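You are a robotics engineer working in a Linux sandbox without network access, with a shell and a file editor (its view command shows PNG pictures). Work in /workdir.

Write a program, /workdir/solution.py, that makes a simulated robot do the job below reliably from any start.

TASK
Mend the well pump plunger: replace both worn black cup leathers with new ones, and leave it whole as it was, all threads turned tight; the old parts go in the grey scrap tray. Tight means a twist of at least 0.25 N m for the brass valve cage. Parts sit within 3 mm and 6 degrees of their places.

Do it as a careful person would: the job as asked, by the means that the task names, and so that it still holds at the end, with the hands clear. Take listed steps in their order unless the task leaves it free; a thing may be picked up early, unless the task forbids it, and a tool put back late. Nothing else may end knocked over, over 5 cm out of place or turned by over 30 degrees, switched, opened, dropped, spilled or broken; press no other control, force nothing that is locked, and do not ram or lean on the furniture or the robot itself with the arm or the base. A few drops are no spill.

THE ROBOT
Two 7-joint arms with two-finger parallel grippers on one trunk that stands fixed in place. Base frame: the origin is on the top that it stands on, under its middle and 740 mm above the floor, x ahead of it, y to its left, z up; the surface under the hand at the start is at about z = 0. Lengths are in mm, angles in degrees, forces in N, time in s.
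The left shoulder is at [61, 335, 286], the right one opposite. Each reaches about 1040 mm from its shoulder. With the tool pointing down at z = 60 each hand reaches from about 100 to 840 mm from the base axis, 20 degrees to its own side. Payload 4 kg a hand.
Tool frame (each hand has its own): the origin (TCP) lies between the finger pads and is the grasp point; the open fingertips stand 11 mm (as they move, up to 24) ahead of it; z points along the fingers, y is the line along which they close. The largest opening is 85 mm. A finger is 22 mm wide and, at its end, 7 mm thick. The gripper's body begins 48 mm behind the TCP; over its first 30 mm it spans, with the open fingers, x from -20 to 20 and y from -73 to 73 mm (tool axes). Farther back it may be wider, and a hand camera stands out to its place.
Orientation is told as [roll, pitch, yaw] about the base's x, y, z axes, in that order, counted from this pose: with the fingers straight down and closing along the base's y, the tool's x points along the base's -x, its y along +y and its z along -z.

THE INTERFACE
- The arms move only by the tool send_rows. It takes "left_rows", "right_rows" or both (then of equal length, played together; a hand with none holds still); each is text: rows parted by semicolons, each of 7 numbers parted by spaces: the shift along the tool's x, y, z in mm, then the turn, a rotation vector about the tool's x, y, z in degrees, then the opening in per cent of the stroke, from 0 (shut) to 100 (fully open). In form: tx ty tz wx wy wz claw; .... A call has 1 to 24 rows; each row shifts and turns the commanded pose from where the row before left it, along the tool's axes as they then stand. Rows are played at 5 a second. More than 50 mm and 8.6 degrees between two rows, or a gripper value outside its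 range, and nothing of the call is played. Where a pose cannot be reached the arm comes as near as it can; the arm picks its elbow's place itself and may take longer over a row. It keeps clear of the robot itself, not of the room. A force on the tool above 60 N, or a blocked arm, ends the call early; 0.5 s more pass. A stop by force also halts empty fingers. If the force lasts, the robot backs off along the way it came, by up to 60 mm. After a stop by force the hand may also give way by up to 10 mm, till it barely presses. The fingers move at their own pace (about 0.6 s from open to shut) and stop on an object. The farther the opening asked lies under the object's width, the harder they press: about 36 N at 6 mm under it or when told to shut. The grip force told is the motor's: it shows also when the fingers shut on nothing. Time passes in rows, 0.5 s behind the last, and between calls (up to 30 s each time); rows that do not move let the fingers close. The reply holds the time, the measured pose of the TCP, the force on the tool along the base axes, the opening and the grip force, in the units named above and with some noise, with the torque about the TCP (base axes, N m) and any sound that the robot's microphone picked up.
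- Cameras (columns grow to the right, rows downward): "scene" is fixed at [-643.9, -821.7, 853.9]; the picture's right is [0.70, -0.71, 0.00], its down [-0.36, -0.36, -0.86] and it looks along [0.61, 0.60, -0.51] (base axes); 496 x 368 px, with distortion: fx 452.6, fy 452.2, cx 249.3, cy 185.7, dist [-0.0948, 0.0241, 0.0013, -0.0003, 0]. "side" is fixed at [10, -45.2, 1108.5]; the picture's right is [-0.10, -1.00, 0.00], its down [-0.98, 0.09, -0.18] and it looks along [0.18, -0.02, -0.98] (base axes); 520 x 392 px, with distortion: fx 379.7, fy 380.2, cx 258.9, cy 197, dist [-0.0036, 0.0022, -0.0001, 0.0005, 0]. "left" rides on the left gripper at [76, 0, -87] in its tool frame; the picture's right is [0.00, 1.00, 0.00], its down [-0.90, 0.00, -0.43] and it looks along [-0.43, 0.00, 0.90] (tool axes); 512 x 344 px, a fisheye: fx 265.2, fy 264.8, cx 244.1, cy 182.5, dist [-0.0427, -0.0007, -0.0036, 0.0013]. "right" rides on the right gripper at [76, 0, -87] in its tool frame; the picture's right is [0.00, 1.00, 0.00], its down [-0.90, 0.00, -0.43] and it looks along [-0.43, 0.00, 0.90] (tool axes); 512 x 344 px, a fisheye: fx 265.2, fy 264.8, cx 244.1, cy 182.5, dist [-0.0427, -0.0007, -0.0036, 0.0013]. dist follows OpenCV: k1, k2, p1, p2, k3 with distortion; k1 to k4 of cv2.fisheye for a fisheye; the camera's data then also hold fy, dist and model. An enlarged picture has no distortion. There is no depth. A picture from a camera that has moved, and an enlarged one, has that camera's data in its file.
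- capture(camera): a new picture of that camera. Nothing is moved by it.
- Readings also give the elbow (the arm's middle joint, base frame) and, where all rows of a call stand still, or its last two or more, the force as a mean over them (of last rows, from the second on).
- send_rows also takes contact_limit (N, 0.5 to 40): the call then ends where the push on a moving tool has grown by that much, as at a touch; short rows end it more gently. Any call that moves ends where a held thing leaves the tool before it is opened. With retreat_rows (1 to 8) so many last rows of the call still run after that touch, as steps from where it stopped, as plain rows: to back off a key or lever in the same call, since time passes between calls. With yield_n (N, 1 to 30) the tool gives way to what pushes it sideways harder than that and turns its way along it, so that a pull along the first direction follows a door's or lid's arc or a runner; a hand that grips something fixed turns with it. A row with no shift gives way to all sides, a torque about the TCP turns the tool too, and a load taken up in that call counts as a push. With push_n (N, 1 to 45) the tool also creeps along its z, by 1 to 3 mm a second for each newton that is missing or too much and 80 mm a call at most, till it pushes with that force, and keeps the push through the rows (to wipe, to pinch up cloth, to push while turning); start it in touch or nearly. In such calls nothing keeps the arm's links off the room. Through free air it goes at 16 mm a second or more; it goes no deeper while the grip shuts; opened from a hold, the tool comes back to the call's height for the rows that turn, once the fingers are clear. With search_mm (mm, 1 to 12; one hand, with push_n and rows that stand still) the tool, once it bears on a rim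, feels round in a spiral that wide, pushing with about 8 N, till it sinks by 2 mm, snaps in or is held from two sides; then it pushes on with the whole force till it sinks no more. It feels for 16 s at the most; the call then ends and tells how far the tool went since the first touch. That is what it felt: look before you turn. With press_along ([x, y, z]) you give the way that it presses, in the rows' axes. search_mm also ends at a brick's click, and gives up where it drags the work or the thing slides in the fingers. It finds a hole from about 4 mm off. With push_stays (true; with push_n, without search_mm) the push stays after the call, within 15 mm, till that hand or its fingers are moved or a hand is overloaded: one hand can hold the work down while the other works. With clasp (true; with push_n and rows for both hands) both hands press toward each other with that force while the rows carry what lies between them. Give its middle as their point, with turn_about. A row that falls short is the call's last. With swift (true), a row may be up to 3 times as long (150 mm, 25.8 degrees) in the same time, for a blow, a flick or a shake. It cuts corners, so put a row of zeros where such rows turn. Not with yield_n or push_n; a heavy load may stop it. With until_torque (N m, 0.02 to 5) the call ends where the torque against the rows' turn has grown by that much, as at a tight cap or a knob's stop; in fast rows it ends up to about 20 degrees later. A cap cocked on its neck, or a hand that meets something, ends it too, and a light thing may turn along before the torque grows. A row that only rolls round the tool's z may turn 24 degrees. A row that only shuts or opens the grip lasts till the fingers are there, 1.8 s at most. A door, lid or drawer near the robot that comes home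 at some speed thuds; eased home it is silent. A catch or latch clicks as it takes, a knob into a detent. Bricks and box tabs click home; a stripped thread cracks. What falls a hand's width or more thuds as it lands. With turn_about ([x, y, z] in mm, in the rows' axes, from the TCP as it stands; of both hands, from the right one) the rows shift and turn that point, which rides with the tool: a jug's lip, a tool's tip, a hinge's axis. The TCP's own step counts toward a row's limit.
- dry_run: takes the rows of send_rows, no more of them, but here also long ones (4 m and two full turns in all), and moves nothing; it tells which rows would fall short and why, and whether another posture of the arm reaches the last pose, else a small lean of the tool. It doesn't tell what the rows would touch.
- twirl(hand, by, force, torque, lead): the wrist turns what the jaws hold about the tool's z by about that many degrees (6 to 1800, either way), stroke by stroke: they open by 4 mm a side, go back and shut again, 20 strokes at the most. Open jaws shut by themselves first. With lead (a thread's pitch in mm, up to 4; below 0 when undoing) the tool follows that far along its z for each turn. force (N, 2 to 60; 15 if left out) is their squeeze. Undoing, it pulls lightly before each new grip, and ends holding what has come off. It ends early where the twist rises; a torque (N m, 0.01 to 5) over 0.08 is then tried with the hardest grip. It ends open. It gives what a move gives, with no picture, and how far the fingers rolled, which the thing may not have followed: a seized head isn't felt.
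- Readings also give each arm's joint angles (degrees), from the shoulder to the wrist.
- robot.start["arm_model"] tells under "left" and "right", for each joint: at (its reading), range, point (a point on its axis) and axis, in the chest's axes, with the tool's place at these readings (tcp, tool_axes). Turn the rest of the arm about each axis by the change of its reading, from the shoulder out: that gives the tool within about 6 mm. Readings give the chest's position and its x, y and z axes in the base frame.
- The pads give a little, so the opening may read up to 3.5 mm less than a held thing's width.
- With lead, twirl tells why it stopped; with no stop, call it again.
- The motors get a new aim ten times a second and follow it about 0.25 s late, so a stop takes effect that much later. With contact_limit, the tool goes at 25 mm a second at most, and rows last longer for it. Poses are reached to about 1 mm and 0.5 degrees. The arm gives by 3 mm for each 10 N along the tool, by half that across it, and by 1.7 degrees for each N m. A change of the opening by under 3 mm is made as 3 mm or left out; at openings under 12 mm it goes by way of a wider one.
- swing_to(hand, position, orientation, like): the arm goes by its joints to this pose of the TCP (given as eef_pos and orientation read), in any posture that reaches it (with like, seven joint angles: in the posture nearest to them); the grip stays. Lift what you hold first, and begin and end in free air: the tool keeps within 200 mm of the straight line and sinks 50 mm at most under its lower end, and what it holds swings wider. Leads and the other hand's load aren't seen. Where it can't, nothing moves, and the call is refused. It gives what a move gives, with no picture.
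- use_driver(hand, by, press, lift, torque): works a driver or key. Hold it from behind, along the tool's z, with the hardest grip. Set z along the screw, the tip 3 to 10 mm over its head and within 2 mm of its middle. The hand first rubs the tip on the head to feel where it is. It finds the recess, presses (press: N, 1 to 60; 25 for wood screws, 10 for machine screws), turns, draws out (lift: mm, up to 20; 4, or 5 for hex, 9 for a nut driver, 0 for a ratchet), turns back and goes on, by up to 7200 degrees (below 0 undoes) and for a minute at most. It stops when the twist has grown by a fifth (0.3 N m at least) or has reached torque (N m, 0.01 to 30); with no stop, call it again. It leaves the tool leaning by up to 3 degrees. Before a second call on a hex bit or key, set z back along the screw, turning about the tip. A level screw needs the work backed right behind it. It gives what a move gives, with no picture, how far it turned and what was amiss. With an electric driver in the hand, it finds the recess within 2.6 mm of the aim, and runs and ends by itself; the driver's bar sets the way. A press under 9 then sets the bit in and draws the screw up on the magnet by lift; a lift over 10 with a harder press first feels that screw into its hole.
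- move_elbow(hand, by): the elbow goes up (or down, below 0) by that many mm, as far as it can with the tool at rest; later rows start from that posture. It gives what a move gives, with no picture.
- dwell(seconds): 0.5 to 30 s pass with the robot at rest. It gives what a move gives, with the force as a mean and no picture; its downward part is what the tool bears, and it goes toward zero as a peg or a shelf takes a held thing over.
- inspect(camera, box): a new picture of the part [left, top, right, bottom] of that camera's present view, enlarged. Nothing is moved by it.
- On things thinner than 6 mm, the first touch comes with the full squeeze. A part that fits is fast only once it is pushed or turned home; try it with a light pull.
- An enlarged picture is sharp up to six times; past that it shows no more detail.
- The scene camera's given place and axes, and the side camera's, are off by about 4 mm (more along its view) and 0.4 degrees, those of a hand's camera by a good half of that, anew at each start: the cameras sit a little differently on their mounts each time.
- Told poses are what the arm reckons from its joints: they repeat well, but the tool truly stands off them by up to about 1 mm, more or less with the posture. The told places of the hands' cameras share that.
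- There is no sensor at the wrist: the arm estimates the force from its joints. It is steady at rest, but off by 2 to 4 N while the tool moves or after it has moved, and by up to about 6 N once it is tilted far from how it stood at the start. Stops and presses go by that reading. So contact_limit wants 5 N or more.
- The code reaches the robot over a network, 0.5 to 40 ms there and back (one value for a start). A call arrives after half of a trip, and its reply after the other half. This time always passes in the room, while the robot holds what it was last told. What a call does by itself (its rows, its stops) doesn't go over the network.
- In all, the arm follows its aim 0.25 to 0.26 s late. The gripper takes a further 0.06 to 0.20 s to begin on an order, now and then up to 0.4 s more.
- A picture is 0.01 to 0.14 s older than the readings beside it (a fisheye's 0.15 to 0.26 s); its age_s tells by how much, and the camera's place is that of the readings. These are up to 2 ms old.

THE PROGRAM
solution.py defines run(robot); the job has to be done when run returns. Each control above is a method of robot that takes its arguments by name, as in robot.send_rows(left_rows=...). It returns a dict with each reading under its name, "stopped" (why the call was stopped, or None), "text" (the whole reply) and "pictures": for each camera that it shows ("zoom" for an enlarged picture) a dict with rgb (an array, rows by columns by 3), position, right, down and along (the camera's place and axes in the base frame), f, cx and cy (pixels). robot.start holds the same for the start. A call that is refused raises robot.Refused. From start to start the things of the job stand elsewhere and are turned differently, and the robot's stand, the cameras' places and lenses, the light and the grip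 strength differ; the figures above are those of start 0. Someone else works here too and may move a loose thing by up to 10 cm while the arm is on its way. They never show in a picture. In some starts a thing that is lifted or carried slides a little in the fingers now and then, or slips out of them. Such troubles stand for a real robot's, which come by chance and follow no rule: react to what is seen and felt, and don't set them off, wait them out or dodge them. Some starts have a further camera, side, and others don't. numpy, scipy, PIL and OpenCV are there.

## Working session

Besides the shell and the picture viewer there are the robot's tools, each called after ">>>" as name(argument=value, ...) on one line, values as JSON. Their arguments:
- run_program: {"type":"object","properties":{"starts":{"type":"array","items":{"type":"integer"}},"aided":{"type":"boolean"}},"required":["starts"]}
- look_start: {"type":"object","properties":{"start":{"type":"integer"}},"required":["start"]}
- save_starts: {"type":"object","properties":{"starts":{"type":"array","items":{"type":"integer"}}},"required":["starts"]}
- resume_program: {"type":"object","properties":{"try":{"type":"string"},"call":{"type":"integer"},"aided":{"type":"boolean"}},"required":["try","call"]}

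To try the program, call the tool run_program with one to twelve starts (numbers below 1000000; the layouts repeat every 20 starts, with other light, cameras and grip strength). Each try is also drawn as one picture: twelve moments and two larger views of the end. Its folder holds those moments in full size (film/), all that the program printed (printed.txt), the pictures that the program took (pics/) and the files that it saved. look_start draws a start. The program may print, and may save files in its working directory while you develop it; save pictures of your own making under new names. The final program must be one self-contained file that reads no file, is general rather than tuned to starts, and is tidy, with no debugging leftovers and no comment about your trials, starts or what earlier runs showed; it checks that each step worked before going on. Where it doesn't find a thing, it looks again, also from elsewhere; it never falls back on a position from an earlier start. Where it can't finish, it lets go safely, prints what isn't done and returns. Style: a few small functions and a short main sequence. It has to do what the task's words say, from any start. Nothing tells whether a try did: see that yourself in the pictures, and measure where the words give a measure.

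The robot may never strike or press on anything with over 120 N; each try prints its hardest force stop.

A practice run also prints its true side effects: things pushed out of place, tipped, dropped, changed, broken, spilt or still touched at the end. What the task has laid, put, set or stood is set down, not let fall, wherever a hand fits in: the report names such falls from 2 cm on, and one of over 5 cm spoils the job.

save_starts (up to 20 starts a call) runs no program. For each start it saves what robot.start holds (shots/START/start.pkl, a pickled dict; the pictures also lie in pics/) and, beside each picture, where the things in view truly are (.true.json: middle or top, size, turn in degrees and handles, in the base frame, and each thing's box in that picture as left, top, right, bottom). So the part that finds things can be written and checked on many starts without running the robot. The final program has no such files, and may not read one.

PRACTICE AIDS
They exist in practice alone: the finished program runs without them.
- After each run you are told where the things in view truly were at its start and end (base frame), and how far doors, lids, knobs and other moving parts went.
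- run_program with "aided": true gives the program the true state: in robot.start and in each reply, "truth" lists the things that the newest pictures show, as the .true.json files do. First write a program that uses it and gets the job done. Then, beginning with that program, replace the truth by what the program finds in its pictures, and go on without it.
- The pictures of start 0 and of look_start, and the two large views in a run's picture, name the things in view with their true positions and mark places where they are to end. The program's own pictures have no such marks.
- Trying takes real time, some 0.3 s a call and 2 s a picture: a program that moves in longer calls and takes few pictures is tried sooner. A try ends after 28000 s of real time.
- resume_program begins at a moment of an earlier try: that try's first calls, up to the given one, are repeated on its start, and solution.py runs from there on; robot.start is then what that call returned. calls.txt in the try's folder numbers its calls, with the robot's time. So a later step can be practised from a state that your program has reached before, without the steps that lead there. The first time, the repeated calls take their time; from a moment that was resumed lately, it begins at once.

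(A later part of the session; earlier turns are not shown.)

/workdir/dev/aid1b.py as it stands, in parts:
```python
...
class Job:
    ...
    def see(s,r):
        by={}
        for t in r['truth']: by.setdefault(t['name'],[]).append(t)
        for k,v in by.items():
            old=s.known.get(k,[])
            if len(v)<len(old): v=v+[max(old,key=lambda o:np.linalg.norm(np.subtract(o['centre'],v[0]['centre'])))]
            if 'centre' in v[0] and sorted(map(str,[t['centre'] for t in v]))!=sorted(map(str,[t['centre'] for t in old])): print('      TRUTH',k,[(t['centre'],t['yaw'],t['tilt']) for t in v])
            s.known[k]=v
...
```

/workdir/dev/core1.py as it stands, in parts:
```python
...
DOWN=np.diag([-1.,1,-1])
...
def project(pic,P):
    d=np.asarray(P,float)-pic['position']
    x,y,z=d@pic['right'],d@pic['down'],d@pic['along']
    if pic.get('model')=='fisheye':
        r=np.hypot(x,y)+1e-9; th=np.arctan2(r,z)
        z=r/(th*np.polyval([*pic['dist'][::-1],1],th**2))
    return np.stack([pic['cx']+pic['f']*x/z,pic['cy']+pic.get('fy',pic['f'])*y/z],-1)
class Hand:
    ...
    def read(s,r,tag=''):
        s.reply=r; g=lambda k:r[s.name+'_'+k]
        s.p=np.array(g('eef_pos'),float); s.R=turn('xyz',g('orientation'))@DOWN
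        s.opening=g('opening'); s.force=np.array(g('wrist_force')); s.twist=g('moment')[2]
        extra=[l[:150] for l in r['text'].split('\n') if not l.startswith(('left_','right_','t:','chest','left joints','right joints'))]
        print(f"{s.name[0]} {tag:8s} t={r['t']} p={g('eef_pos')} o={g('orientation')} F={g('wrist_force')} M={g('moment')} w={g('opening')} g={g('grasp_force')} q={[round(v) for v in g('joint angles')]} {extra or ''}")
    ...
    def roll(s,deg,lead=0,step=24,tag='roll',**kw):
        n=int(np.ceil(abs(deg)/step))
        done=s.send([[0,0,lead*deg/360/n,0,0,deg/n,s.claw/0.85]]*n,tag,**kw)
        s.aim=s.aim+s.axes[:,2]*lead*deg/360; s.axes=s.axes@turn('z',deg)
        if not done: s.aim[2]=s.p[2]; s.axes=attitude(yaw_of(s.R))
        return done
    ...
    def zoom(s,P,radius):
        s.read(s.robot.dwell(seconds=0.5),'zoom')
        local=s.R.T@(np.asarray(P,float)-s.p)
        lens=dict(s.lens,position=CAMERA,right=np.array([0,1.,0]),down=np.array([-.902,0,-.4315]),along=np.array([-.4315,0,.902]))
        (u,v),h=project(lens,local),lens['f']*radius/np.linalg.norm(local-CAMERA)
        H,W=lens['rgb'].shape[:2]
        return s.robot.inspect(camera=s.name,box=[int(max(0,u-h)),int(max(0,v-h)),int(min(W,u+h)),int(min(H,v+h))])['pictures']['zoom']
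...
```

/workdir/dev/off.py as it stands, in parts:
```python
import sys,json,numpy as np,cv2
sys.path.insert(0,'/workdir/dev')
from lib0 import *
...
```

```bash
cd /workdir && cat > dev/see.py <<'EOF'
import itertools
import numpy as np, cv2
from scipy.spatial.transform import Rotation
UP=np.array([0.,0,1]); DOWN=np.diag([-1.,1,-1]); EYE=np.eye(3)
def turn(axis,deg): return Rotation.from_euler(axis,deg,degrees=True).as_matrix()
def project(pic,P):
    x,y,z=np.moveaxis((np.asarray(P)-pic['position'])@np.array([pic['right'],pic['down'],pic['along']]).T,-1,0)
    if pic.get('model')=='fisheye':
        r=np.hypot(x,y)+1e-9; th=np.arctan2(r,z)
        z=r/(th*np.polyval([*pic['dist'][::-1],1],th**2))
    return pic['cx']+pic['f']*x/z, pic['cy']+pic.get('fy',pic['f'])*y/z
def outline(corners,each=1):
    a=np.array(corners,float); d=np.roll(a,-1,0)-a
    at=(np.arange(each)+.5)/each
    points=(a[:,None]+at[:,None]*d[:,None]).reshape(-1,3)
    return np.stack([points,points+np.repeat(d/np.linalg.norm(d,axis=1)[:,None],each,0)])
def polygon(r,z,sides=40,each=1):
    a=np.arange(sides)*2*np.pi/sides; r=r/np.cos(np.pi/sides)
    return outline(np.c_[r*np.cos(a),r*np.sin(a),np.full(sides,z)],each)
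def join(*parts): return np.concatenate(parts,1)
def sample(image,u,v):
    u,v=np.broadcast_arrays(u,v)
    out=cv2.remap(image,u.reshape(-1,u.shape[-1]).astype('f4'),v.reshape(-1,u.shape[-1]).astype('f4'),cv2.INTER_LINEAR)
    return out.reshape(u.shape+image.shape[2:])
def edge_field(pic,blur):
    smooth=cv2.GaussianBlur(np.sqrt(pic['rgb'].astype('f4')),(0,0),blur)
    gy,gx=np.gradient(smooth,axis=(0,1))
    xx,yy,xy=(gx*gx).sum(2),(gy*gy).sum(2),(gx*gy).sum(2)
    energy=xx+yy
    norm=cv2.GaussianBlur(energy,(0,0),2*blur)+6*np.median(energy)+1e-6
    return np.dstack([yy-xx,-2*xy])/np.sqrt(norm*(energy+norm))[...,None]
def scores(pic,field,shape,places,R):
    out=[]
    for chunk in np.array_split(places,len(places)//3000+1):
        u,v=project(pic,chunk[None,:,None]+(shape@R.T)[:,None])
        way=(u[1]-u[0])+1j*(v[1]-v[0]); way=way*way/(abs(way)**2+1e-12)
        f=sample(field,u[0],v[0])
        out.append((f[...,0]*way.real+f[...,1]*way.imag).mean(1))
    return np.concatenate(out)
def locate(pic,shape,at,spans,step,finest,R=EYE,axes=EYE,pivot=2):
    at=np.array(at,float); spans=np.array(spans,float); size=np.ptp(shape[0],axis=0).max()/2
    while True:
        field=edge_field(pic,max(0.7,0.5*step*pic['f']/np.linalg.norm(at+R@shape[0].mean(0)-pic['position'])))
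        steps=step*np.array([1,1,1,57/size])
        *shifts,angles=[s*np.arange(-(w//s),w//s+1) for w,s in zip(spans,steps)]
        places=at+np.stack(np.meshgrid(*shifts),-1).reshape(-1,3)@axes.T
        turns=[Rotation.from_rotvec(a*axes[:,pivot],degrees=True).as_matrix()@R for a in angles]
        table=np.array([scores(pic,field,shape,places,t) for t in turns])
        i,j=np.unravel_index(table.argmax(),table.shape)
        at,R=places[j],turns[i]
        if step<=finest: return at,R,table.max()
        spans=np.minimum(spans,1.6*steps); step/=2
SHAPES=dict(
 leather=join(polygon(25.4,17),polygon(23,17),polygon(11.5,4)),
 spacer=join(polygon(20.3,24),polygon(12.5,24)),
 cage=join(polygon(13,58,6,8),polygon(5.2,58,24)),
 tray=outline([(-60,-85,34),(60,-85,34),(60,85,34),(-60,85,34)],12),
 plate=outline([(-45,-70,8),(45,-70,8),(45,70,8),(-45,70,8)],12),
 leaflet=outline([(-96,-210,0),(0,-210,265),(0,210,265),(-96,210,0)],16))
EOF
cat > dev/t_off.py <<'EOF'
import sys,json,glob,time,re
sys.path.insert(0,'/workdir/dev')
from see import *
from PIL import Image
def load(f):
    f=f.replace('.png','').replace('.json','')
    d=json.load(open(f+'.json'))
    d={k:(np.array(v) if isinstance(v,list) else v) for k,v in d.items()}
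    d['rgb']=np.array(Image.open(f+'.png').convert('RGB')); return d
def show(pic,items,scale=1.0,gamma=0.7):
    im=cv2.resize((255*(pic['rgb']/255.)**gamma).astype(np.uint8),None,fx=scale,fy=scale,interpolation=cv2.INTER_CUBIC)
    for shape,at,R in items:
        u,v=project(pic,at+shape[0]@R.T)
        for p in zip((u+.5)*scale-.5,(v+.5)*scale-.5):
            if np.isfinite(p).all() and max(map(abs,p))<1e4: cv2.circle(im,(int(round(p[0]*16)),int(round(p[1]*16))),20,(0,255,0),-1,cv2.LINE_AA,4)
    return im
def sheet(ims,out,cols):
    h=max(i.shape[0] for i in ims); w=max(i.shape[1] for i in ims)
    m=np.zeros((-(-len(ims)//cols)*h,cols*w,3),np.uint8)
    for k,i in enumerate(ims): m[k//cols*h:k//cols*h+i.shape[0],k%cols*w:k%cols*w+i.shape[1]]=i
    Image.fromarray(m).save(out)
def truth(s):
    things={}
    for f in glob.glob(f'/workdir/shots/{s%20}/pics/*.true.json'):
        for t in json.load(open(f))['things']: things[(t['name'],tuple(t.get('centre',t.get('top'))))]=t
    by={}
    for (n,c),t in things.items(): by.setdefault(n,[]).append(t)
    return by
def tool(pic):
    A=np.array([pic['right'],pic['down'],pic['along']])
    return A
EOF
cat > dev/t1.py <<'EOF'
from t_off import *
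ims=[]
for s in (0,7,9,16):
    c=np.array([*truth(s)['brass valve cage'][0]['centre'][:2],80.])
    for f in sorted(glob.glob(f'runs/009_start{s}/pics/0[0-4]*_zoom.png'))[:6]:
        pic=load(f); t=time.time()
        at,R,sc=locate(pic,SHAPES['cage'],c,(8,8,6,30),1.5,0.05)
        print(s,f[-12:],np.round(at-c,2),round(np.degrees(np.arctan2(R[1,0],R[0,0])),2),round(sc,2),'cam',pic['position']-c,round(time.time()-t,1))
        ims.append(show(pic,[(SHAPES['cage'],at,R)],0.5))
sheet(ims,'pics/a.png',6)
EOF
PYTHONPATH=dev python3 dev/t1.py
```

```text
Traceback (most recent call last):
  File "/workdir/dev/t1.py", line 1, in <module>
    from t_off import *
  File "/workdir/dev/t_off.py", line 3, in <module>
    from see import *
  File "/workdir/dev/see.py", line 2, in <module>
    import numpy as np, cv2
ModuleNotFoundError: No module named 'cv2'
```

View /workdir/pics/a.png

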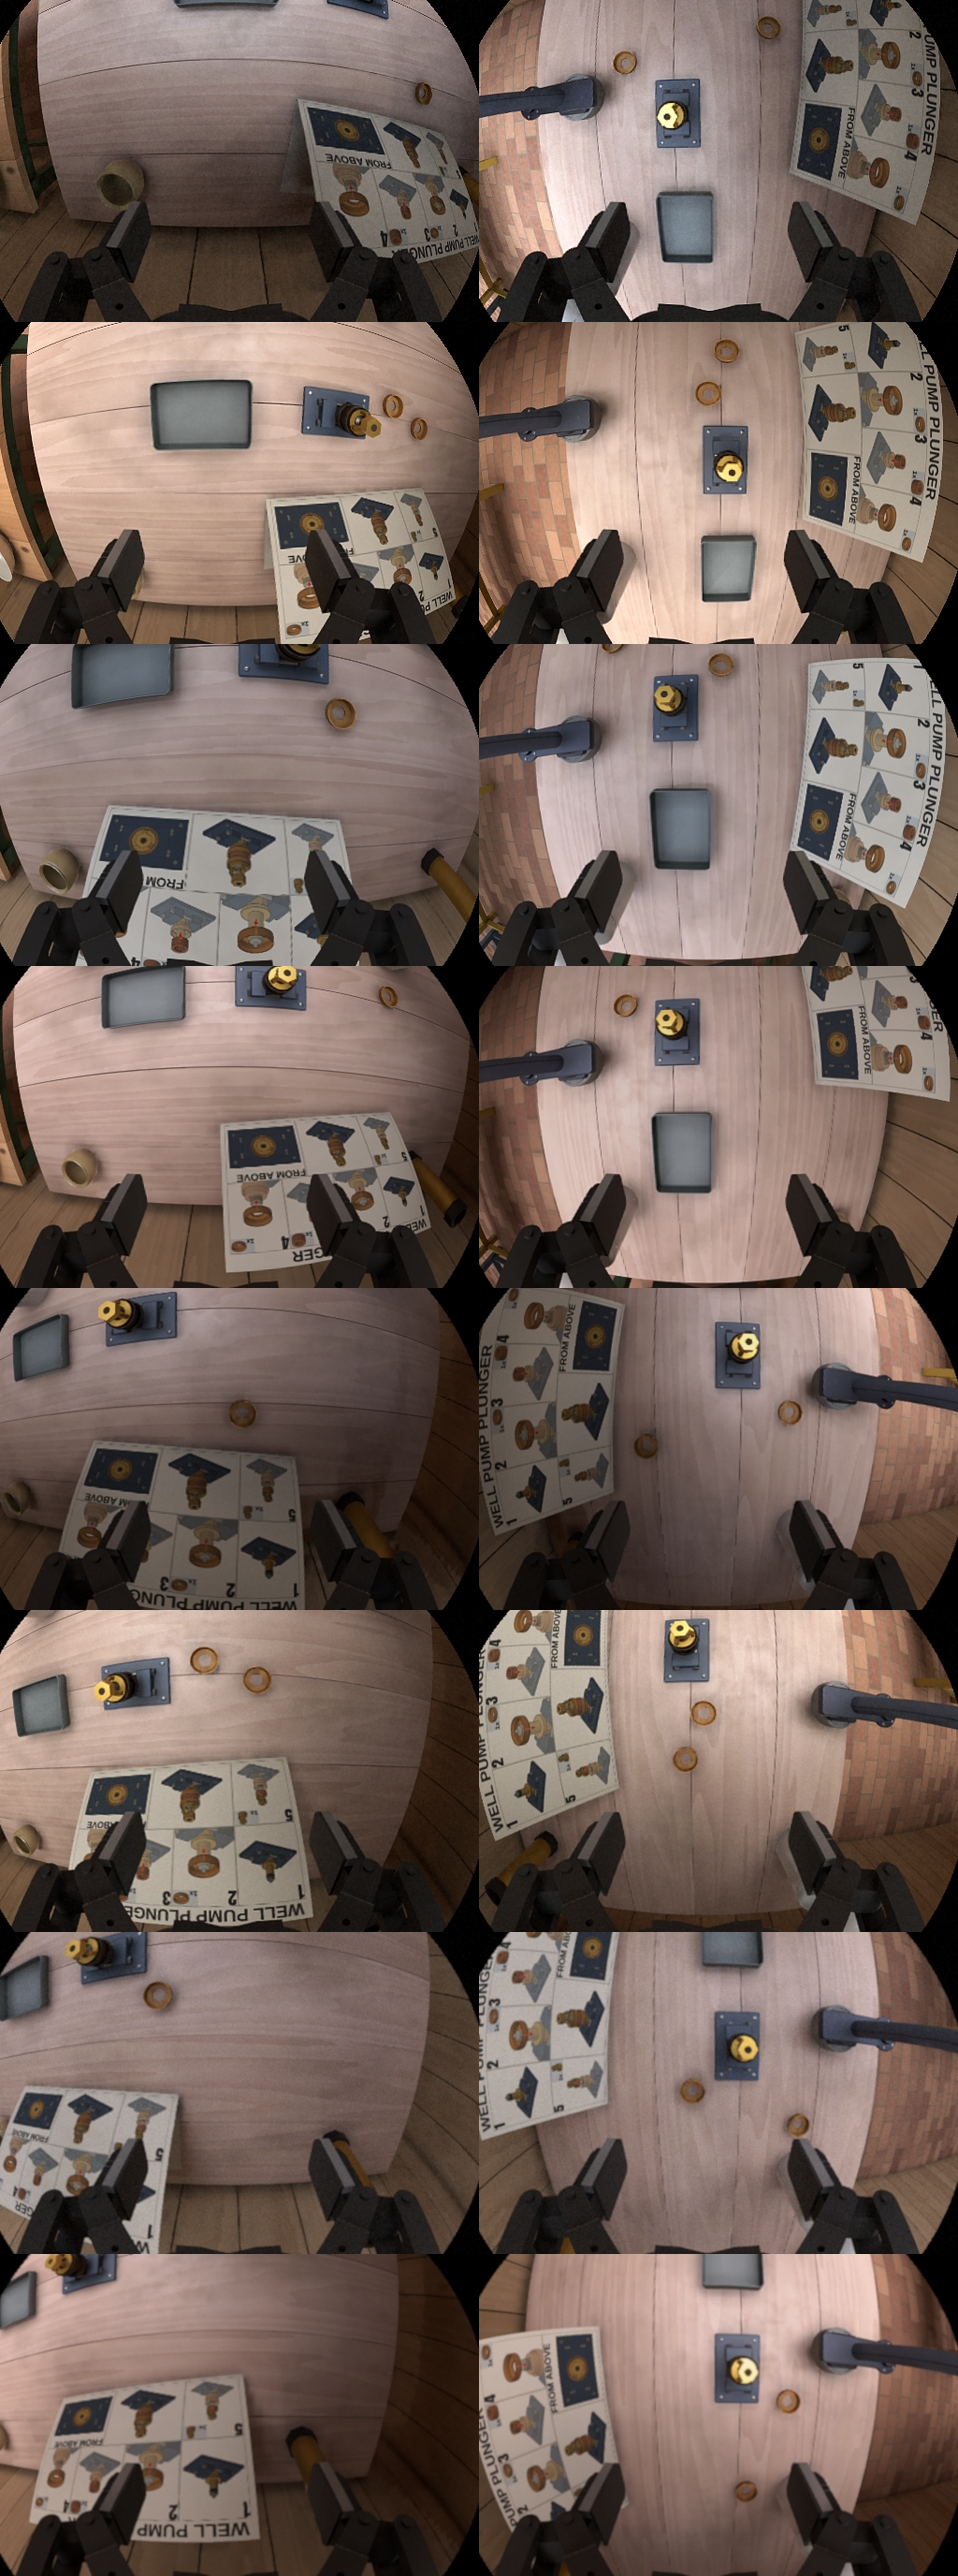

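```bash
cd /workdir && python3 dev/t1.py
```

```text
0 013_zoom.png [ 1.31 -1.17 -2.86] 0.18 0.73 cam [ 74.1  15.6 207.4] 0.3
0 017_zoom.png [-1.88  0.42 -2.11] 0.18 0.74 cam [-74.2 -15.6 207.5] 0.3
0 020_zoom.png [ 0.47  1.45 -2.11] -0.37 0.58 cam [-15.2  73.8 207.1] 0.2
0 030_zoom.png [-3.05 -0.42  2.11] 0.0 0.73 cam [ 71.4 -24.  207.6] 0.2
0 034_zoom.png [2.62 0.75 1.97] 0.18 0.81 cam [-72.5  24.5 207.3] 0.2
0 037_zoom.png [-0.61  2.58  2.67] -0.18 0.66 cam [-23.7 -71.9 207.8] 0.2
7 013_zoom.png [0.84 2.77 1.92] 0.0 0.8 cam [ 71.5  24.3 207.2] 0.2
7 017_zoom.png [ 0.38 -2.81  1.64] 0.0 0.77 cam [-71.6 -23.7 207. ] 0.2
7 020_zoom.png [-2.67  0.47  2.39] -0.18 0.69 cam [-23.9  71.8 207.3] 0.3
7 030_zoom.png [ 1.03 -0.38  1.12] 0.0 0.71 cam [ 73.8 -15.5 208.4] 0.3
7 034_zoom.png [ 0.19 -0.05  0.94] 0.37 0.62 cam [-74.   15.2 208. ] 0.3
7 037_zoom.png [ 0.23 -0.7   0.94] -0.18 0.57 cam [-15.3 -74.7 207.3] 0.3
9 013_zoom.png [-0.23  1.59  1.41] 0.18 0.82 cam [ 72.1  24.7 207. ] 0.3
9 017_zoom.png [0.66 0.   0.7 ] 0.0 0.8 cam [-72.4 -23.9 207.4] 0.3
9 020_zoom.png [-0.47 -0.05  1.12] 0.0 0.75 cam [-23.9  71.7 207.7] 0.3
9 030_zoom.png [0.38 0.23 3.33] 0.18 0.8 cam [ 74.  -15.9 207.4] 0.3
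9 034_zoom.png [-0.09 -1.41  2.11] 0.18 0.78 cam [-74.5  14.7 207.8] 0.3
9 037_zoom.png [ 0.8  -0.89  2.3 ] 0.37 0.69 cam [-15.4 -74.3 207.6] 0.3
16 013_zoom.png [0.09 2.39 0.94] 0.0 0.75 cam [ 75.2  -9.8 206.6] 0.3
16 017_zoom.png [-0.84 -1.97  0.89] 0.0 0.83 cam [-75.7   9.6 207.1] 0.3
16 020_zoom.png [-2.3   0.33  0.61] 0.0 0.66 cam [  9.5  74.9 207.3] 0.3
16 030_zoom.png [4.36 0.47 2.39] 0.18 0.74 cam [ 75.5 -12.3 207.2] 0.3
16 034_zoom.png [-4.36  0.84  1.73] -0.18 0.66 cam [-74.4  13.6 207.5] 0.3
16 037_zoom.png [-0.66 -3.61  1.88] 0.18 0.66 cam [-13.5 -74.9 207.2] 0.2
```

View /workdir/pics/a.png

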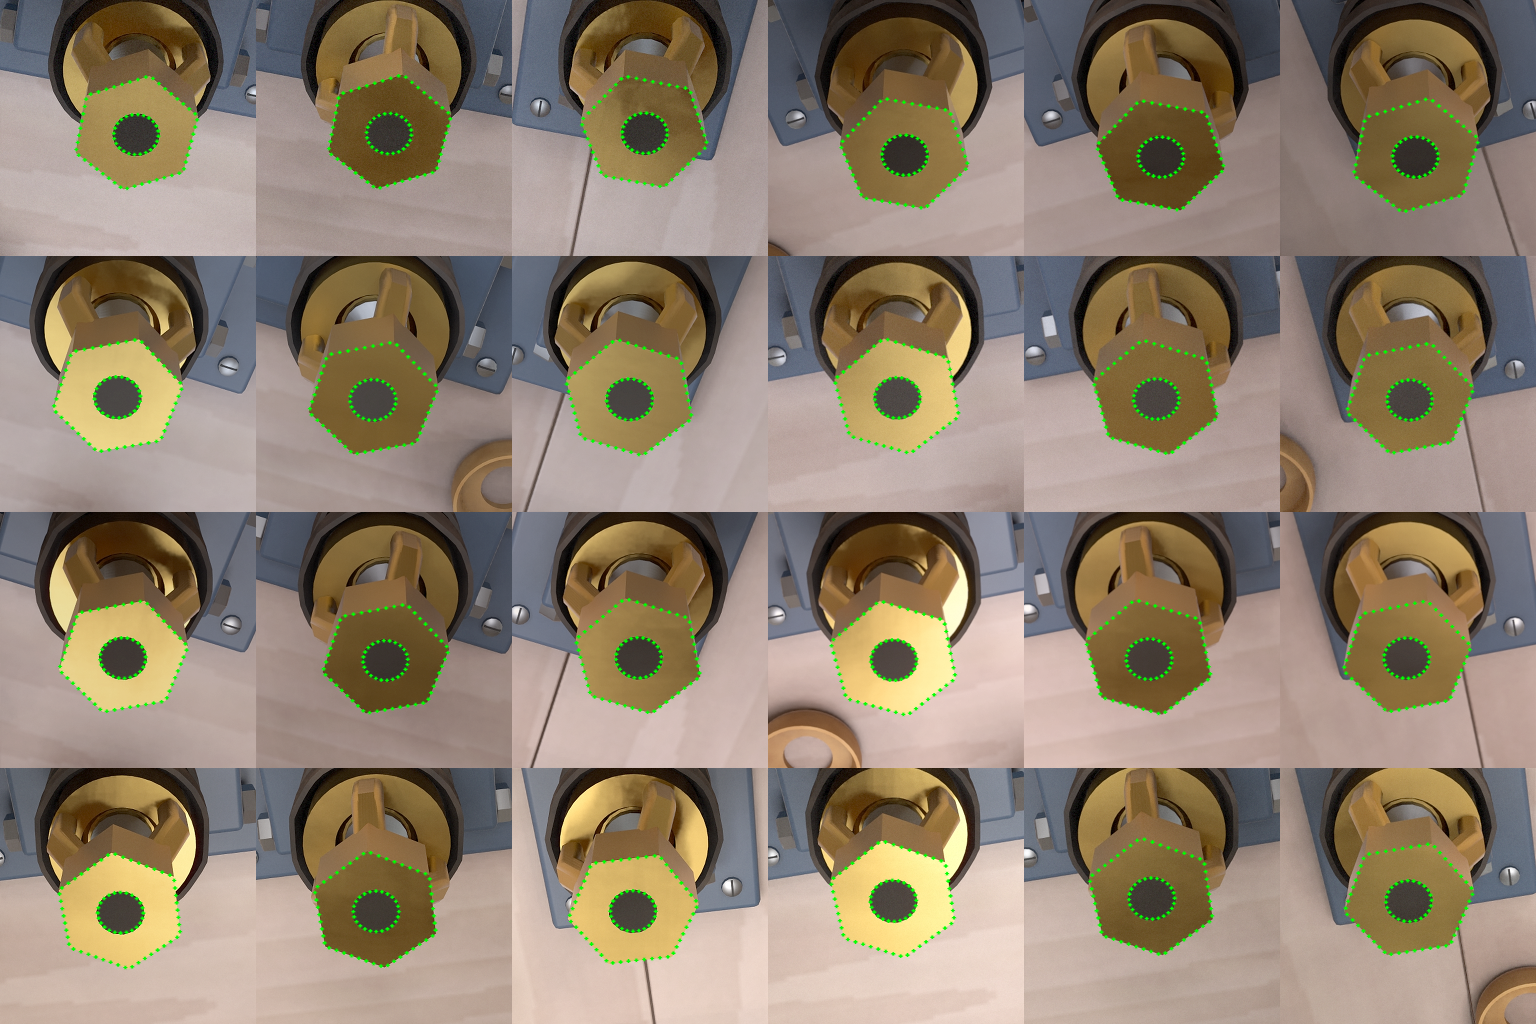

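```bash
cd /workdir && cat >> dev/t_off.py <<'EOF'
def run_pics(d):
    """pictures of a run with hand name and pose, from the log"""
    lines=[l for l in open(d+'/printed.txt') if re.match(r'[lr] (zoom|view) ',l)]
    files=[f for f in sorted(glob.glob(d+'/pics/*.png')) if not f.split('/')[-1].startswith('000') and re.search('(zoom|left|right).png',f)]
    out=[]
    files=files[len(files)-len(lines):]
    for l,f in zip(lines,files):
        pic=load(f); pic['file']=f; pic['hand']=l[0]
        pic['p']=np.array(eval(re.search(r'p=(\[.*?\])',l)[1])); pic['R']=turn('xyz',eval(re.search(r' o=(\[.*?\])',l)[1]))@DOWN
        pic['w']=float(re.search(r' w=([\d.]+)',l)[1]); pic['g']=float(re.search(r' g=([\d.]+)',l)[1])
        out.append(pic)
    return out
def sight(pic,at):
    z=np.asarray(at,float)-pic['position']; z/=np.linalg.norm(z)
    x=np.cross(pic['down'],z); x/=np.linalg.norm(x)
    return np.c_[x,np.cross(z,x),z]
def calib(pics,c):
    A=[];b=[]
    ms=[locate(p,SHAPES['cage'],[*c,80],(8,8,6,30),1.5,0.05)[0]+58*UP for p in pics]
    z=np.mean([m[2] for m in ms])
    for p,m in zip(pics,ms):
        d=m-p['position']; m=m+d*(z-m[2])/d[2]
        A.append(np.c_[EYE[:,:2],-p['R']]); b.append(m-138*UP)
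    x,res,*_=np.linalg.lstsq(np.vstack(A),np.concatenate(b),rcond=None)
    return x[:2],x[2:],np.vstack(A)@x-np.concatenate(b)
EOF
cat > dev/t2.py <<'EOF'
from t_off import *
import pickle
from scipy.optimize import minimize
cal={}
for s in (0,7,9,16):
    c=np.array(truth(s)['brass valve cage'][0]['centre'][:2])
    P=run_pics(f'runs/009_start{s}')
    for h in 'rl':
        cc,e,res=calib([p for p in P if p['hand']==h and 'zoom' in p['file']][:3],c)
        print(s,h,np.round(cc-c,2),np.round(e,2),np.round(res,2)); cal[s,h]=(cc,e)
pickle.dump(cal,open('dev/cal.pkl','wb'))
for s in (0,7,9):
    P=run_pics(f'runs/009_start{s}')
    print(s,[(p['file'][-12:-9],p['hand'],round(p['p'][2]),p['w'],p['g']>5) for p in P if 'zoom' in p['file']][6:])
EOF
python3 dev/t2.py
```

```text
0 r [-0.14 -0.33] [-1.47 -1.06 -2.36] [-0.04  0.05 -0.   -0.05 -0.04  0.    0.09 -0.01  0.  ]
0 l [-0.17  0.14] [ 2.39 -1.37  2.25] [ 0.11  0.06  0.    0.06 -0.1  -0.   -0.16  0.05  0.  ]
7 r [ 0.46 -0.05] [-1.23  2.65  1.98] [-0.09  0.08 -0.   -0.08 -0.09 -0.01  0.17  0.01  0.01]
7 l [ 0.52 -0.23] [-0.47 -0.11  1.  ] [-0.01 -0.08  0.   -0.08  0.01 -0.    0.09  0.06  0.  ]
9 r [0.12 0.65] [0.27 0.86 1.08] [-0.02 -0.17 -0.    0.17 -0.02 -0.   -0.15  0.19  0.  ]
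9 l [-0.14 -0.61] [-0.07  0.89  2.58] [ 0.11 -0.07 -0.   -0.07 -0.11 -0.   -0.05  0.18  0.  ]
16 r [-0.31  0.16] [-0.09  2.14  0.82] [ 0.02 -0.12  0.    0.12  0.02 -0.   -0.15  0.1   0.  ]
16 l [-0.24  0.68] [-4.31  0.48  2.01] [-0.07 -0.08 -0.01 -0.08  0.07  0.01  0.15  0.01 -0.  ]
0 [('098', 'l', 108, 26.0, True), ('105', 'l', 129, 44.4, False), ('110', 'l', 170, 65.6, False), ('131', 'l', 169, 54.8, False), ('142', 'l', 82, 40.7, True), ('149', 'l', 102, 54.3, False), ('153', 'l', 169, 65.6, False), ('183', 'r', 89, 65.1, False), ('195', 'r', 138, 50.8, True), ('200', 'r', 170, 64.9, False), ('213', 'l', 102, 54.8, False), ('223', 'l', 152, 40.7, True), ('229', 'l', 169, 54.3, False), ('238', 'l', 88, 65.6, False), ('250', 'l', 136, 49.9, True), ('256', 'l', 170, 64.9, False), ('265', 'l', 129, 40.0, False), ('277', 'l', 179, 26.0, True), ('344', 'l', 201, 44.4, False)]
7 [('103', 'l', 108, 25.9, True), ('110', 'l', 129, 44.3, False), ('115', 'l', 169, 64.5, False), ('136', 'l', 170, 54.8, False), ('147', 'l', 81, 40.8, True), ('153', 'l', 102, 54.0, False), ('158', 'l', 170, 65.1, False), ('185', 'l', 88, 64.8, False), ('197', 'l', 138, 50.8, True), ('202', 'l', 171, 64.8, False), ('212', 'l', 103, 54.8, False), ('224', 'l', 151, 40.8, True), ('229', 'l', 170, 55.1, False), ('239', 'l', 90, 65.1, False), ('264', 'r', 90, 65.1, False), ('275', 'r', 138, 49.1, True), ('281', 'r', 169, 65.1, False), ('292', 'l', 129, 40.5, False), ('304', 'l', 179, 25.9, True), ('372', 'l', 200, 44.3, False)]
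9 [('099', 'l', 108, 26.1, True), ('106', 'l', 128, 44.5, False), ('110', 'l', 170, 64.4, False), ('131', 'l', 169, 55.0, False), ('142', 'l', 82, 41.0, True), ('149', 'l', 102, 53.8, False), ('153', 'l', 171, 65.1, False), ('183', 'r', 88, 65.1, False), ('194', 'r', 138, 48.8, True), ('200', 'r', 171, 64.7, False), ('212', 'l', 102, 55.0, False), ('224', 'l', 150, 41.0, True), ('229', 'l', 170, 55.4, False), ('239', 'l', 89, 65.1, False)]
```

```bash
cd /workdir && cat > dev/t3.py <<'EOF'
from t_off import *
import pickle
cal=pickle.load(open('dev/cal.pkl','rb'))
def fixed(s,n,d='009'):
    p=[p for p in run_pics(f'runs/{d}_start{s}') if p['file'][-12:-9]==n][0]
    p['position']=p['position']-p['R']@cal[s,p['hand']][1]; return p
if __name__=='__main__':
  ims=[]
  for kind,items,circles in (('leather',[(0,'183'),(0,'238'),(7,'185'),(7,'239'),(7,'264'),(9,'183'),(9,'239')],[(25.4,17),(23,17),(11.5,4),(11.5,0),(18,4)]),
     ('spacer',[(0,'149'),(0,'213'),(7,'153'),(7,'212'),(9,'149'),(9,'212')],[(20.3,24),(12.7,24),(11.5,23)])):
    for s,n in items:
        p=fixed(s,n); g=p['p']+21*p['R'][:,2]
        at,R,sc=locate(p,SHAPES[kind],[*g[:2],0],(10,10,0,0),1.5,0.1)
        out=[]
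        for r,z in circles:
            best=max(((locate(p,polygon(rr,z,60),at,(.8,.8,0,0),0.2,0.05),rr) for rr in np.arange(r-.9,r+.91,0.1)),key=lambda o:o[0][2])
            out.append(f"r={best[1]:.1f} d={np.round(p['R'].T@(best[0][0]-at),1)[:2]} s={best[0][2]:.2f}")
        print(kind,s,n,np.round(at,1),round(sc,2),' | '.join(out))
        ims.append(show(p,[(SHAPES[kind],at,R)],0.75))
  sheet(ims,'pics/a.png',4)
EOF
python3 dev/t3.py
```

```text
leather 0 183 [103.6  68.    0. ] 0.53 r=24.5 d=[-0.  0.] s=0.89 | r=23.0 d=[-0.   0.1] s=1.00 | r=11.2 d=[-0.3  0.1] s=0.91 | r=10.6 d=[-1.   0.5] s=0.50 | r=18.9 d=[-1.3 -0.6] s=0.39
leather 0 238 [391.5 140.9   0. ] 0.42 r=26.1 d=[-0.8 -0.4] s=1.00 | r=23.7 d=[-0.3  0.5] s=0.45 | r=11.9 d=[-0.7 -0.3] s=0.96 | r=11.6 d=[-1.1 -0.4] s=0.64 | r=18.9 d=[ 0.5 -0.4] s=0.26
leather 7 185 [299.6 140.7   0. ] 0.39 r=25.7 d=[ 0.  -0.2] s=0.91 | r=23.9 d=[-0.2 -0.3] s=0.66 | r=11.7 d=[ 0.  -0.2] s=0.88 | r=11.0 d=[-0.7 -0.8] s=0.64 | r=18.9 d=[0.6 0.3] s=0.19
leather 7 239 [ 67.  217.8   0. ] 0.36 r=25.8 d=[-0.1 -0.3] s=0.83 | r=23.9 d=[-0.2 -0. ] s=0.55 | r=11.8 d=[ 0.1 -0.4] s=0.86 | r=11.7 d=[-0.  -0.4] s=0.59 | r=17.3 d=[-0.7 -0.7] s=0.14
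leather 7 264 [ 80.4 204.7   0. ] 0.46 r=24.5 d=[-0.4 -0.8] s=1.14 | r=23.7 d=[-1.1 -0.3] s=0.46 | r=11.9 d=[-0.4 -0.8] s=1.01 | r=12.2 d=[-0.6 -0.8] s=1.00 | r=18.9 d=[-1.2  0.2] s=0.26
leather 9 183 [100.8 115.    0. ] 0.42 r=25.8 d=[-1.  -0.8] s=1.02 | r=23.9 d=[-1.2 -0.5] s=0.57 | r=11.8 d=[-0.8 -0.8] s=1.05 | r=10.8 d=[-1.4 -0. ] s=0.71 | r=18.9 d=[-0.1  1.3] s=0.34
leather 9 239 [180.5 325.4   0. ] 0.43 r=24.8 d=[-0.6 -0.5] s=0.95 | r=23.9 d=[-0.8  0.5] s=0.47 | r=12.0 d=[-0.2 -0.6] s=0.94 | r=11.8 d=[-0.5 -0.7] s=0.62 | r=18.3 d=[-0.3  1.2] s=0.20
spacer 0 149 [  99.8 -126.9    0. ] 0.45 r=21.0 d=[ 0.5 -0.5] s=1.02 | r=13.1 d=[ 0.4 -0.4] s=1.04 | r=11.9 d=[ 0.6 -0.5] s=0.83
spacer 0 213 [ 100. -127.    0.] 0.44 r=21.0 d=[ 0.7 -0.4] s=1.03 | r=13.1 d=[ 0.6 -0.4] s=1.04 | r=11.9 d=[ 0.8 -0.4] s=0.88
spacer 7 153 [399.  100.2   0. ] 0.46 r=20.7 d=[ 0.2 -0.5] s=0.82 | r=12.9 d=[ 0.1 -0.5] s=0.81 | r=11.6 d=[ 0.3 -0.5] s=0.79
spacer 7 212 [399.2 100.4   0. ] 0.45 r=20.7 d=[ 0.2 -0.4] s=0.76 | r=12.9 d=[ 0.1 -0.5] s=0.80 | r=11.6 d=[ 0.3 -0.4] s=0.79
spacer 9 149 [326.1 131.2   0. ] 0.46 r=21.1 d=[ 0.4 -0.6] s=1.01 | r=13.1 d=[ 0.3 -0.6] s=1.04 | r=11.9 d=[ 0.4 -0.6] s=0.77
spacer 9 212 [326.2 130.3   0. ] 0.46 r=21.1 d=[-0.4 -0.7] s=1.00 | r=13.1 d=[-0.5 -0.7] s=1.06 | r=11.9 d=[-0.3 -0.7] s=0.73
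```

View /workdir/pics/a.png

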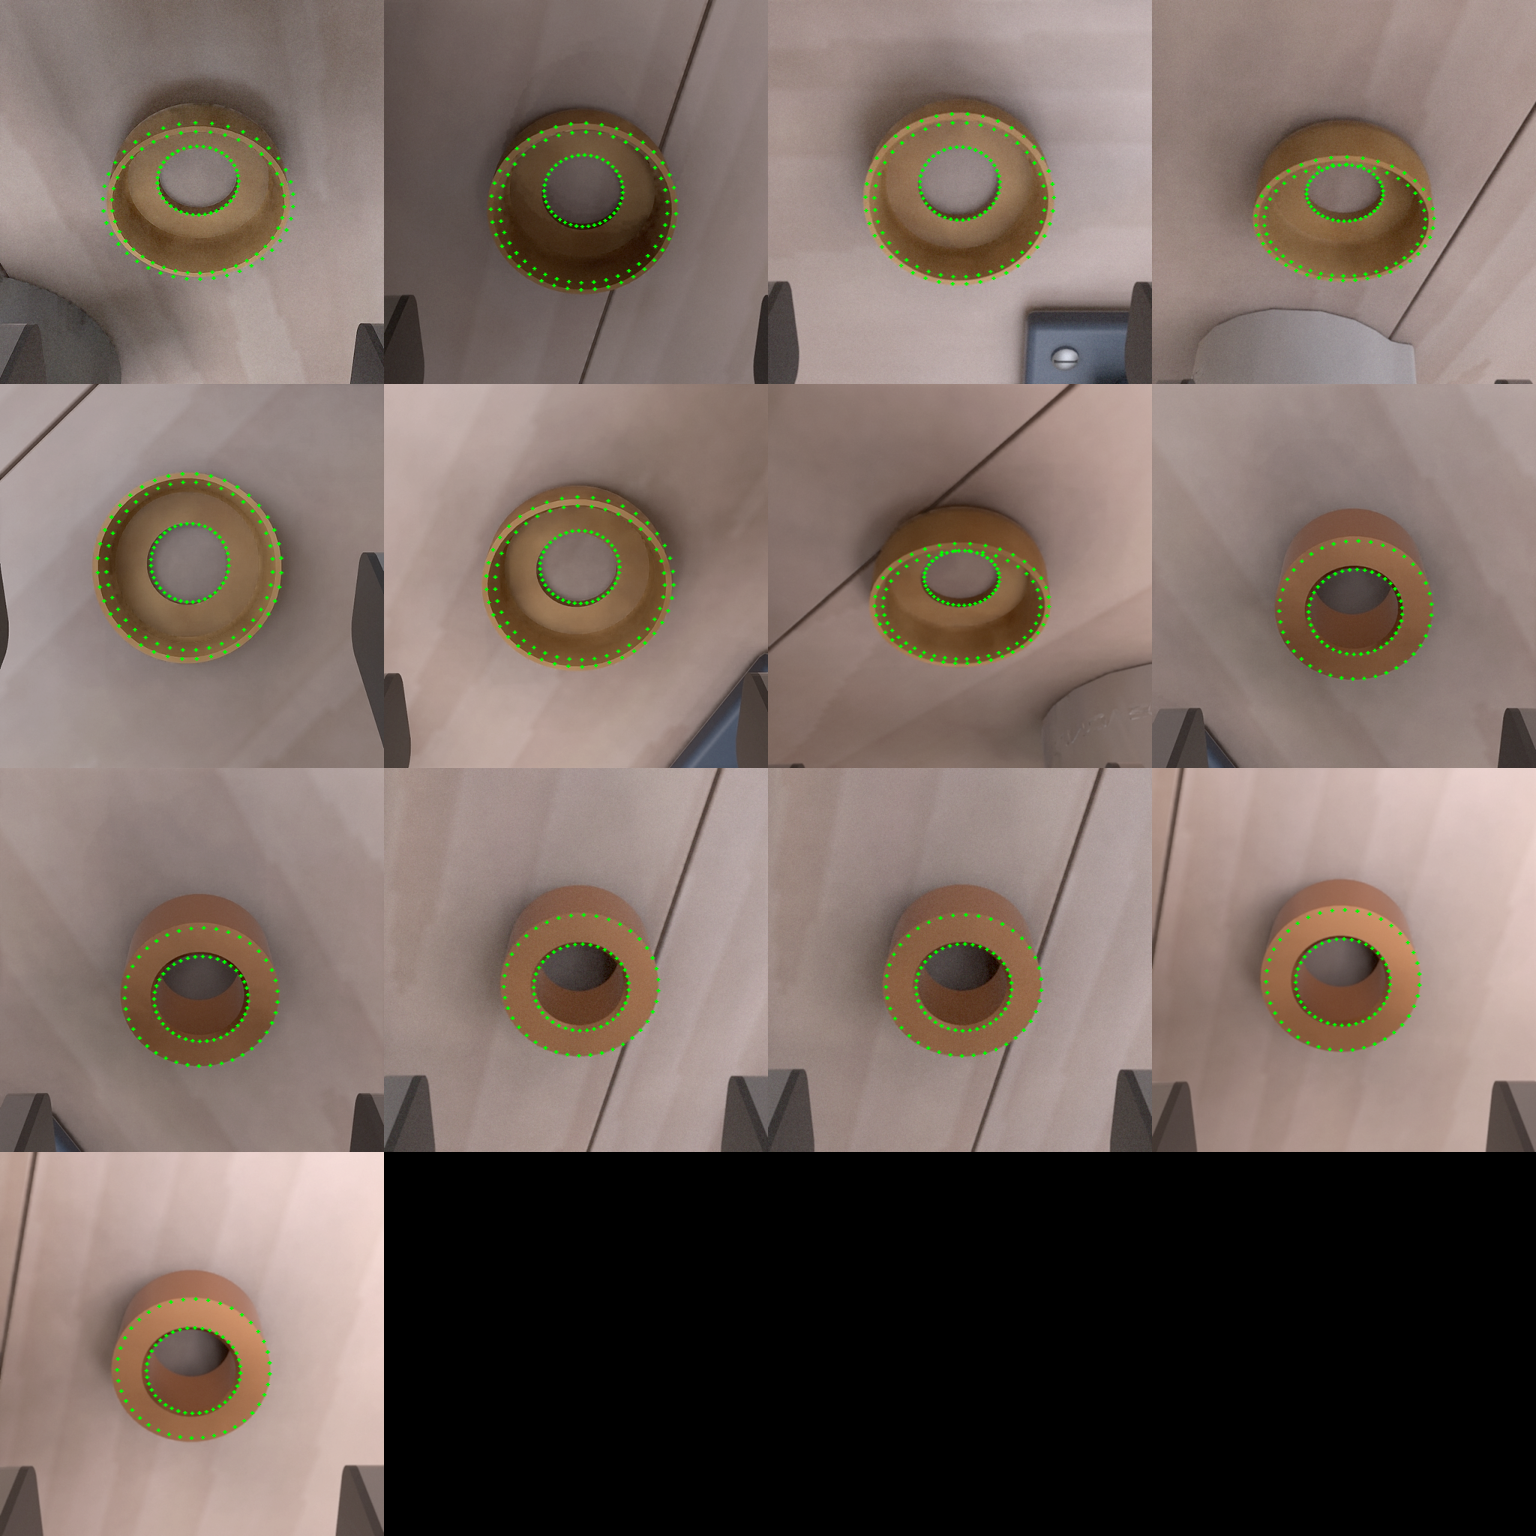

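```bash
cd /workdir && sed -i "s/p\['position'\]=p\['position'\]-p\['R'\]/p['position']=p['position']+p['R']/" dev/t3.py && sed -i 's/polygon(25.4,17),polygon(23,17),polygon(11.5,4)/polygon(25.2,17),polygon(23.8,17),polygon(11.5,4)/; s/polygon(20.3,24),polygon(12.5,24)/polygon(20.3,24),polygon(12.6,24)/' dev/see.py && sed -i 's/\[(25.4,17),(23,17),(11.5,4),(11.5,0),(18,4)\]/[(25.6,17),(23.4,17),(11.5,4),(11.5,0),(19.5,4)]/' dev/t3.py && python3 dev/t3.py
```

```text
leather 0 183 [100.3  63.3   0. ] 0.78 r=25.4 d=[-0. -0.] s=0.92 | r=23.9 d=[-0.  0.] s=1.01 | r=11.6 d=[0. 0.] s=0.91 | r=10.7 d=[-1.   0.5] s=0.53 | r=20.4 d=[-0.4  0. ] s=0.40
leather 0 238 [396.1 135.7   0. ] 0.83 r=25.4 d=[0. 0.] s=1.00 | r=23.8 d=[0. 0.] s=0.90 | r=11.6 d=[-0. -0.] s=0.96 | r=11.0 d=[-0.9 -0.2] s=0.72 | r=20.1 d=[-0.7 -0.4] s=0.46
leather 7 185 [299.6 141.2   0. ] 0.8 r=25.4 d=[0. 0.] s=0.91 | r=23.8 d=[-0. -0.] s=0.95 | r=11.6 d=[-0. -0.] s=0.89 | r=10.9 d=[-0.7 -0.5] s=0.64 | r=20.3 d=[-0.6 -0.5] s=0.43
leather 7 239 [ 67.4 218.4   0. ] 0.67 r=25.6 d=[-0.1 -0. ] s=0.83 | r=24.0 d=[-0.1 -0. ] s=0.91 | r=11.7 d=[-0.  -0.1] s=0.85 | r=11.6 d=[-0.2 -0.1] s=0.59 | r=20.4 d=[-0.7  0.3] s=0.23
leather 7 264 [ 83.8 207.7   0. ] 0.77 r=25.5 d=[0.  0.1] s=1.01 | r=23.9 d=[0.  0.1] s=1.14 | r=11.6 d=[-0.  0.] s=0.99 | r=11.9 d=[-0.2  0. ] s=1.01 | r=20.0 d=[0.8 0.1] s=0.49
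leather 9 183 [101.2 115.9   0. ] 0.84 r=25.4 d=[0. 0.] s=1.02 | r=23.9 d=[0. 0.] s=1.13 | r=11.6 d=[0. 0.] s=1.04 | r=11.0 d=[-0.7  0.4] s=0.81 | r=20.2 d=[-0.5  0.5] s=0.68
leather 9 239 [180.7 323.5   0. ] 0.85 r=25.4 d=[-0.  0.] s=0.91 | r=23.8 d=[-0.  0.] s=0.95 | r=11.6 d=[-0.1 -0. ] s=0.94 | r=11.4 d=[-0.5 -0.1] s=0.62 | r=20.0 d=[-1.  -0.6] s=0.43
spacer 0 149 [  99. -135.    0.] 0.81 r=20.5 d=[-0.  0.] s=1.01 | r=12.7 d=[-0.  0.] s=1.04 | r=11.5 d=[0.1 0.1] s=0.83
spacer 0 213 [  98.9 -135.2    0. ] 0.86 r=20.4 d=[ 0.  -0.1] s=1.01 | r=12.7 d=[-0.  -0.1] s=1.05 | r=11.5 d=[ 0.1 -0. ] s=0.88
spacer 7 153 [399.7 100.2   0. ] 0.69 r=20.4 d=[ 0. -0.] s=0.81 | r=12.7 d=[-0. -0.] s=0.81 | r=11.5 d=[ 0.1 -0. ] s=0.80
spacer 7 212 [399.9 100.4   0. ] 0.67 r=20.4 d=[0.  0.1] s=0.75 | r=12.7 d=[-0.1  0. ] s=0.80 | r=11.5 d=[0.1 0.1] s=0.80
spacer 9 149 [325.6 128.5   0. ] 0.94 r=20.4 d=[0. 0.] s=1.00 | r=12.7 d=[-0.  0.] s=1.05 | r=11.5 d=[0.1 0. ] s=0.77
spacer 9 212 [325.6 128.3   0. ] 0.91 r=20.4 d=[0. 0.] s=0.99 | r=12.7 d=[-0.1  0. ] s=1.06 | r=11.5 d=[0.1 0. ] s=0.72
```

```bash
cd /workdir && python3 - <<'EOF'
import re
s=open('dev/see.py').read()
s=s[:s.index('SHAPES=')]+'''SHAPES=dict(
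 new=join(polygon(25.4,0),polygon(23.85,0),polygon(11.6,-13)),
 old=join(polygon(25.4,0),polygon(23.85,0),polygon(11.6,-13)),
 spacer=join(polygon(20.4,0),polygon(12.7,0),polygon(11.5,-1)),
 cage=join(polygon(13,0,6,8),polygon(5.2,0,24),polygon(20,-40)),
 tray=outline([(-60,-85,0),(60,-85,0),(60,85,0),(-60,85,0)],12),
 plate=outline([(-45,-70,0),(45,-70,0),(45,70,0),(-45,70,0)],12),
 leaflet=outline([(-96,-210,0),(0,-210,265),(0,210,265),(-96,210,0)],16))
TALL=dict(new=17,old=17,spacer=24,cage=58,tray=34,plate=8,leaflet=0)
'''
open('dev/see.py','w').write(s)
EOF
cat > dev/t4.py <<'EOF'
from t3 import *
ims=[]
def inhand(p,kind,lean=0):
    R=p['R']; up=turn('z',0)
    R0=turn('z',np.degrees(np.arctan2(-R[0,1],R[1,1])))
    top=p['p']+(21*R[:,2]+15*UP if kind!='cage' else 6*R[:,2])
    if kind=='spacer': top=p['p']+13*R[:,2]
    t=time.time()
    at,A,sc=locate(p,SHAPES[kind],top,(9,1.6,9,45 if kind!='cage' else 20),1.5,0.1,R0,R,1)
    base=at-TALL[kind]*A[:,2]
    print(kind,p['file'][5:],'top in tool',np.round(R.T@(at-p['p']),2),'tilt',round(np.degrees(np.arccos(A[2,2])),1),'base',np.round(base,1),round(sc,2),round(time.time()-t,1))
    ims.append(show(p,[(SHAPES[kind],at,A)],0.6))
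for s,n,k in [(0,'098','cage'),(0,'277','cage'),(7,'304','cage'),(0,'142','spacer'),(7,'224','spacer'),(0,'195','new'),(0,'250','new'),(7,'197','new'),(7,'275','new'),(9,'194','new')]:
    inhand(fixed(s,n),k)
L=[l for l in open('runs/010_start7/printed.txt') if re.match(r'[lr] (zoom) ',l)]
F=sorted(glob.glob('runs/010_start7/pics/*zoom.png'))
for l,f in zip(L,F):
    w=float(re.search(r' w=([\d.]+)',l)[1]); g=float(re.search(r' g=([\d.]+)',l)[1])
    if g<5: continue
    pic=load(f); pic['file']=f
    pic['p']=np.array(eval(re.search(r'p=(\[.*?\])',l)[1])); pic['R']=turn('xyz',eval(re.search(r' o=(\[.*?\])',l)[1]))@DOWN
    pic['position']=pic['position']+pic['R']@cal[7,l[0]][1]
    inhand(pic,'cage' if w<30 else 'spacer' if w<44 else 'new')
sheet(ims,'pics/a.png',5)
EOF
python3 dev/t4.py
```

```text
cage 009_start0/pics/098_zoom.png top in tool [-0.47  0.38  7.03] tilt 0.0 base [339.6 -89.5  42.8] 0.57 0.2
cage 009_start0/pics/277_zoom.png top in tool [0.84 0.38 7.03] tilt 0.3 base [210.3 -49.8 113.6] 0.55 0.2
cage 009_start7/pics/304_zoom.png top in tool [-0.56 -0.47  7.59] tilt 0.5 base [210.6  50.5 113.7] 0.51 0.2
spacer 009_start0/pics/142_zoom.png top in tool [ 0.56  0.09 12.72] tilt 0.0 base [  99.4 -135.    45.5] 0.96 0.3
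spacer 009_start7/pics/224_zoom.png top in tool [-0.75 -0.19 13.47] tilt 0.0 base [209.7  50.2 113.3] 0.73 0.3
new 009_start0/pics/195_zoom.png top in tool [-3.63 -0.36  9.14] tilt 0.0 base [210.2 -50.9 113.6] 0.72 0.3
new 009_start0/pics/250_zoom.png top in tool [0.96 0.4  6.56] tilt 0.2 base [209.5 -50.  112.9] 0.71 0.3
new 009_start7/pics/197_zoom.png top in tool [ 0.87 -0.08  6.75] tilt 0.2 base [210.6  49.4 113.9] 0.59 0.3
new 009_start7/pics/275_zoom.png top in tool [ 5.34  0.73 11.39] tilt 0.6 base [211.5  49.9 114.1] 0.78 0.3
new 009_start9/pics/194_zoom.png top in tool [ 0.87 -0.12  6.56] tilt 0.0 base [210.   51.2 114. ] 0.79 0.3
new 010_start7/pics/240_zoom.png top in tool [ 3.96 -0.49  6.94] tilt 16.0 base [209.6  46.  112.2] 0.64 0.3
new 010_start7/pics/278_zoom.png top in tool [ 7.94 -0.33  6.28] tilt 43.3 base [210.3  48.7 116.9] 0.77 0.3
new 010_start7/pics/283_zoom.png top in tool [ 7.89 -0.51  6.28] tilt 43.9 base [211.5  53.  119.1] 0.74 0.3
spacer 010_start7/pics/343_zoom.png top in tool [ 1.12 -0.38 11.97] tilt 12.1 base [209.8  47.8 114. ] 0.72 0.2
spacer 010_start7/pics/381_zoom.png top in tool [-0.84 -0.28 10.28] tilt 10.5 base [211.4  52.  115.1] 0.61 0.3
spacer 010_start7/pics/386_zoom.png top in tool [-0.66 -0.37 10.28] tilt 10.0 base [211.1  53.9 117.4] 0.66 0.2
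new 010_start7/pics/413_zoom.png top in tool [-6.21 -0.47 12.8 ] tilt 0.2 base [210.5  50.2 113.6] 0.42 0.3
cage 010_start7/pics/475_zoom.png top in tool [ 0.84 -0.47  7.69] tilt 3.7 base [209.7  47.2 111.3] 0.5 0.2
cage 010_start7/pics/513_zoom.png top in tool [ 1.03 -0.    7.97] tilt 4.0 base [210.   49.  111.3] 0.47 0.2
cage 010_start7/pics/518_zoom.png top in tool [ 1.03 -0.66  7.78] tilt 4.3 base [211.3  52.6 112.9] 0.51 0.2
```

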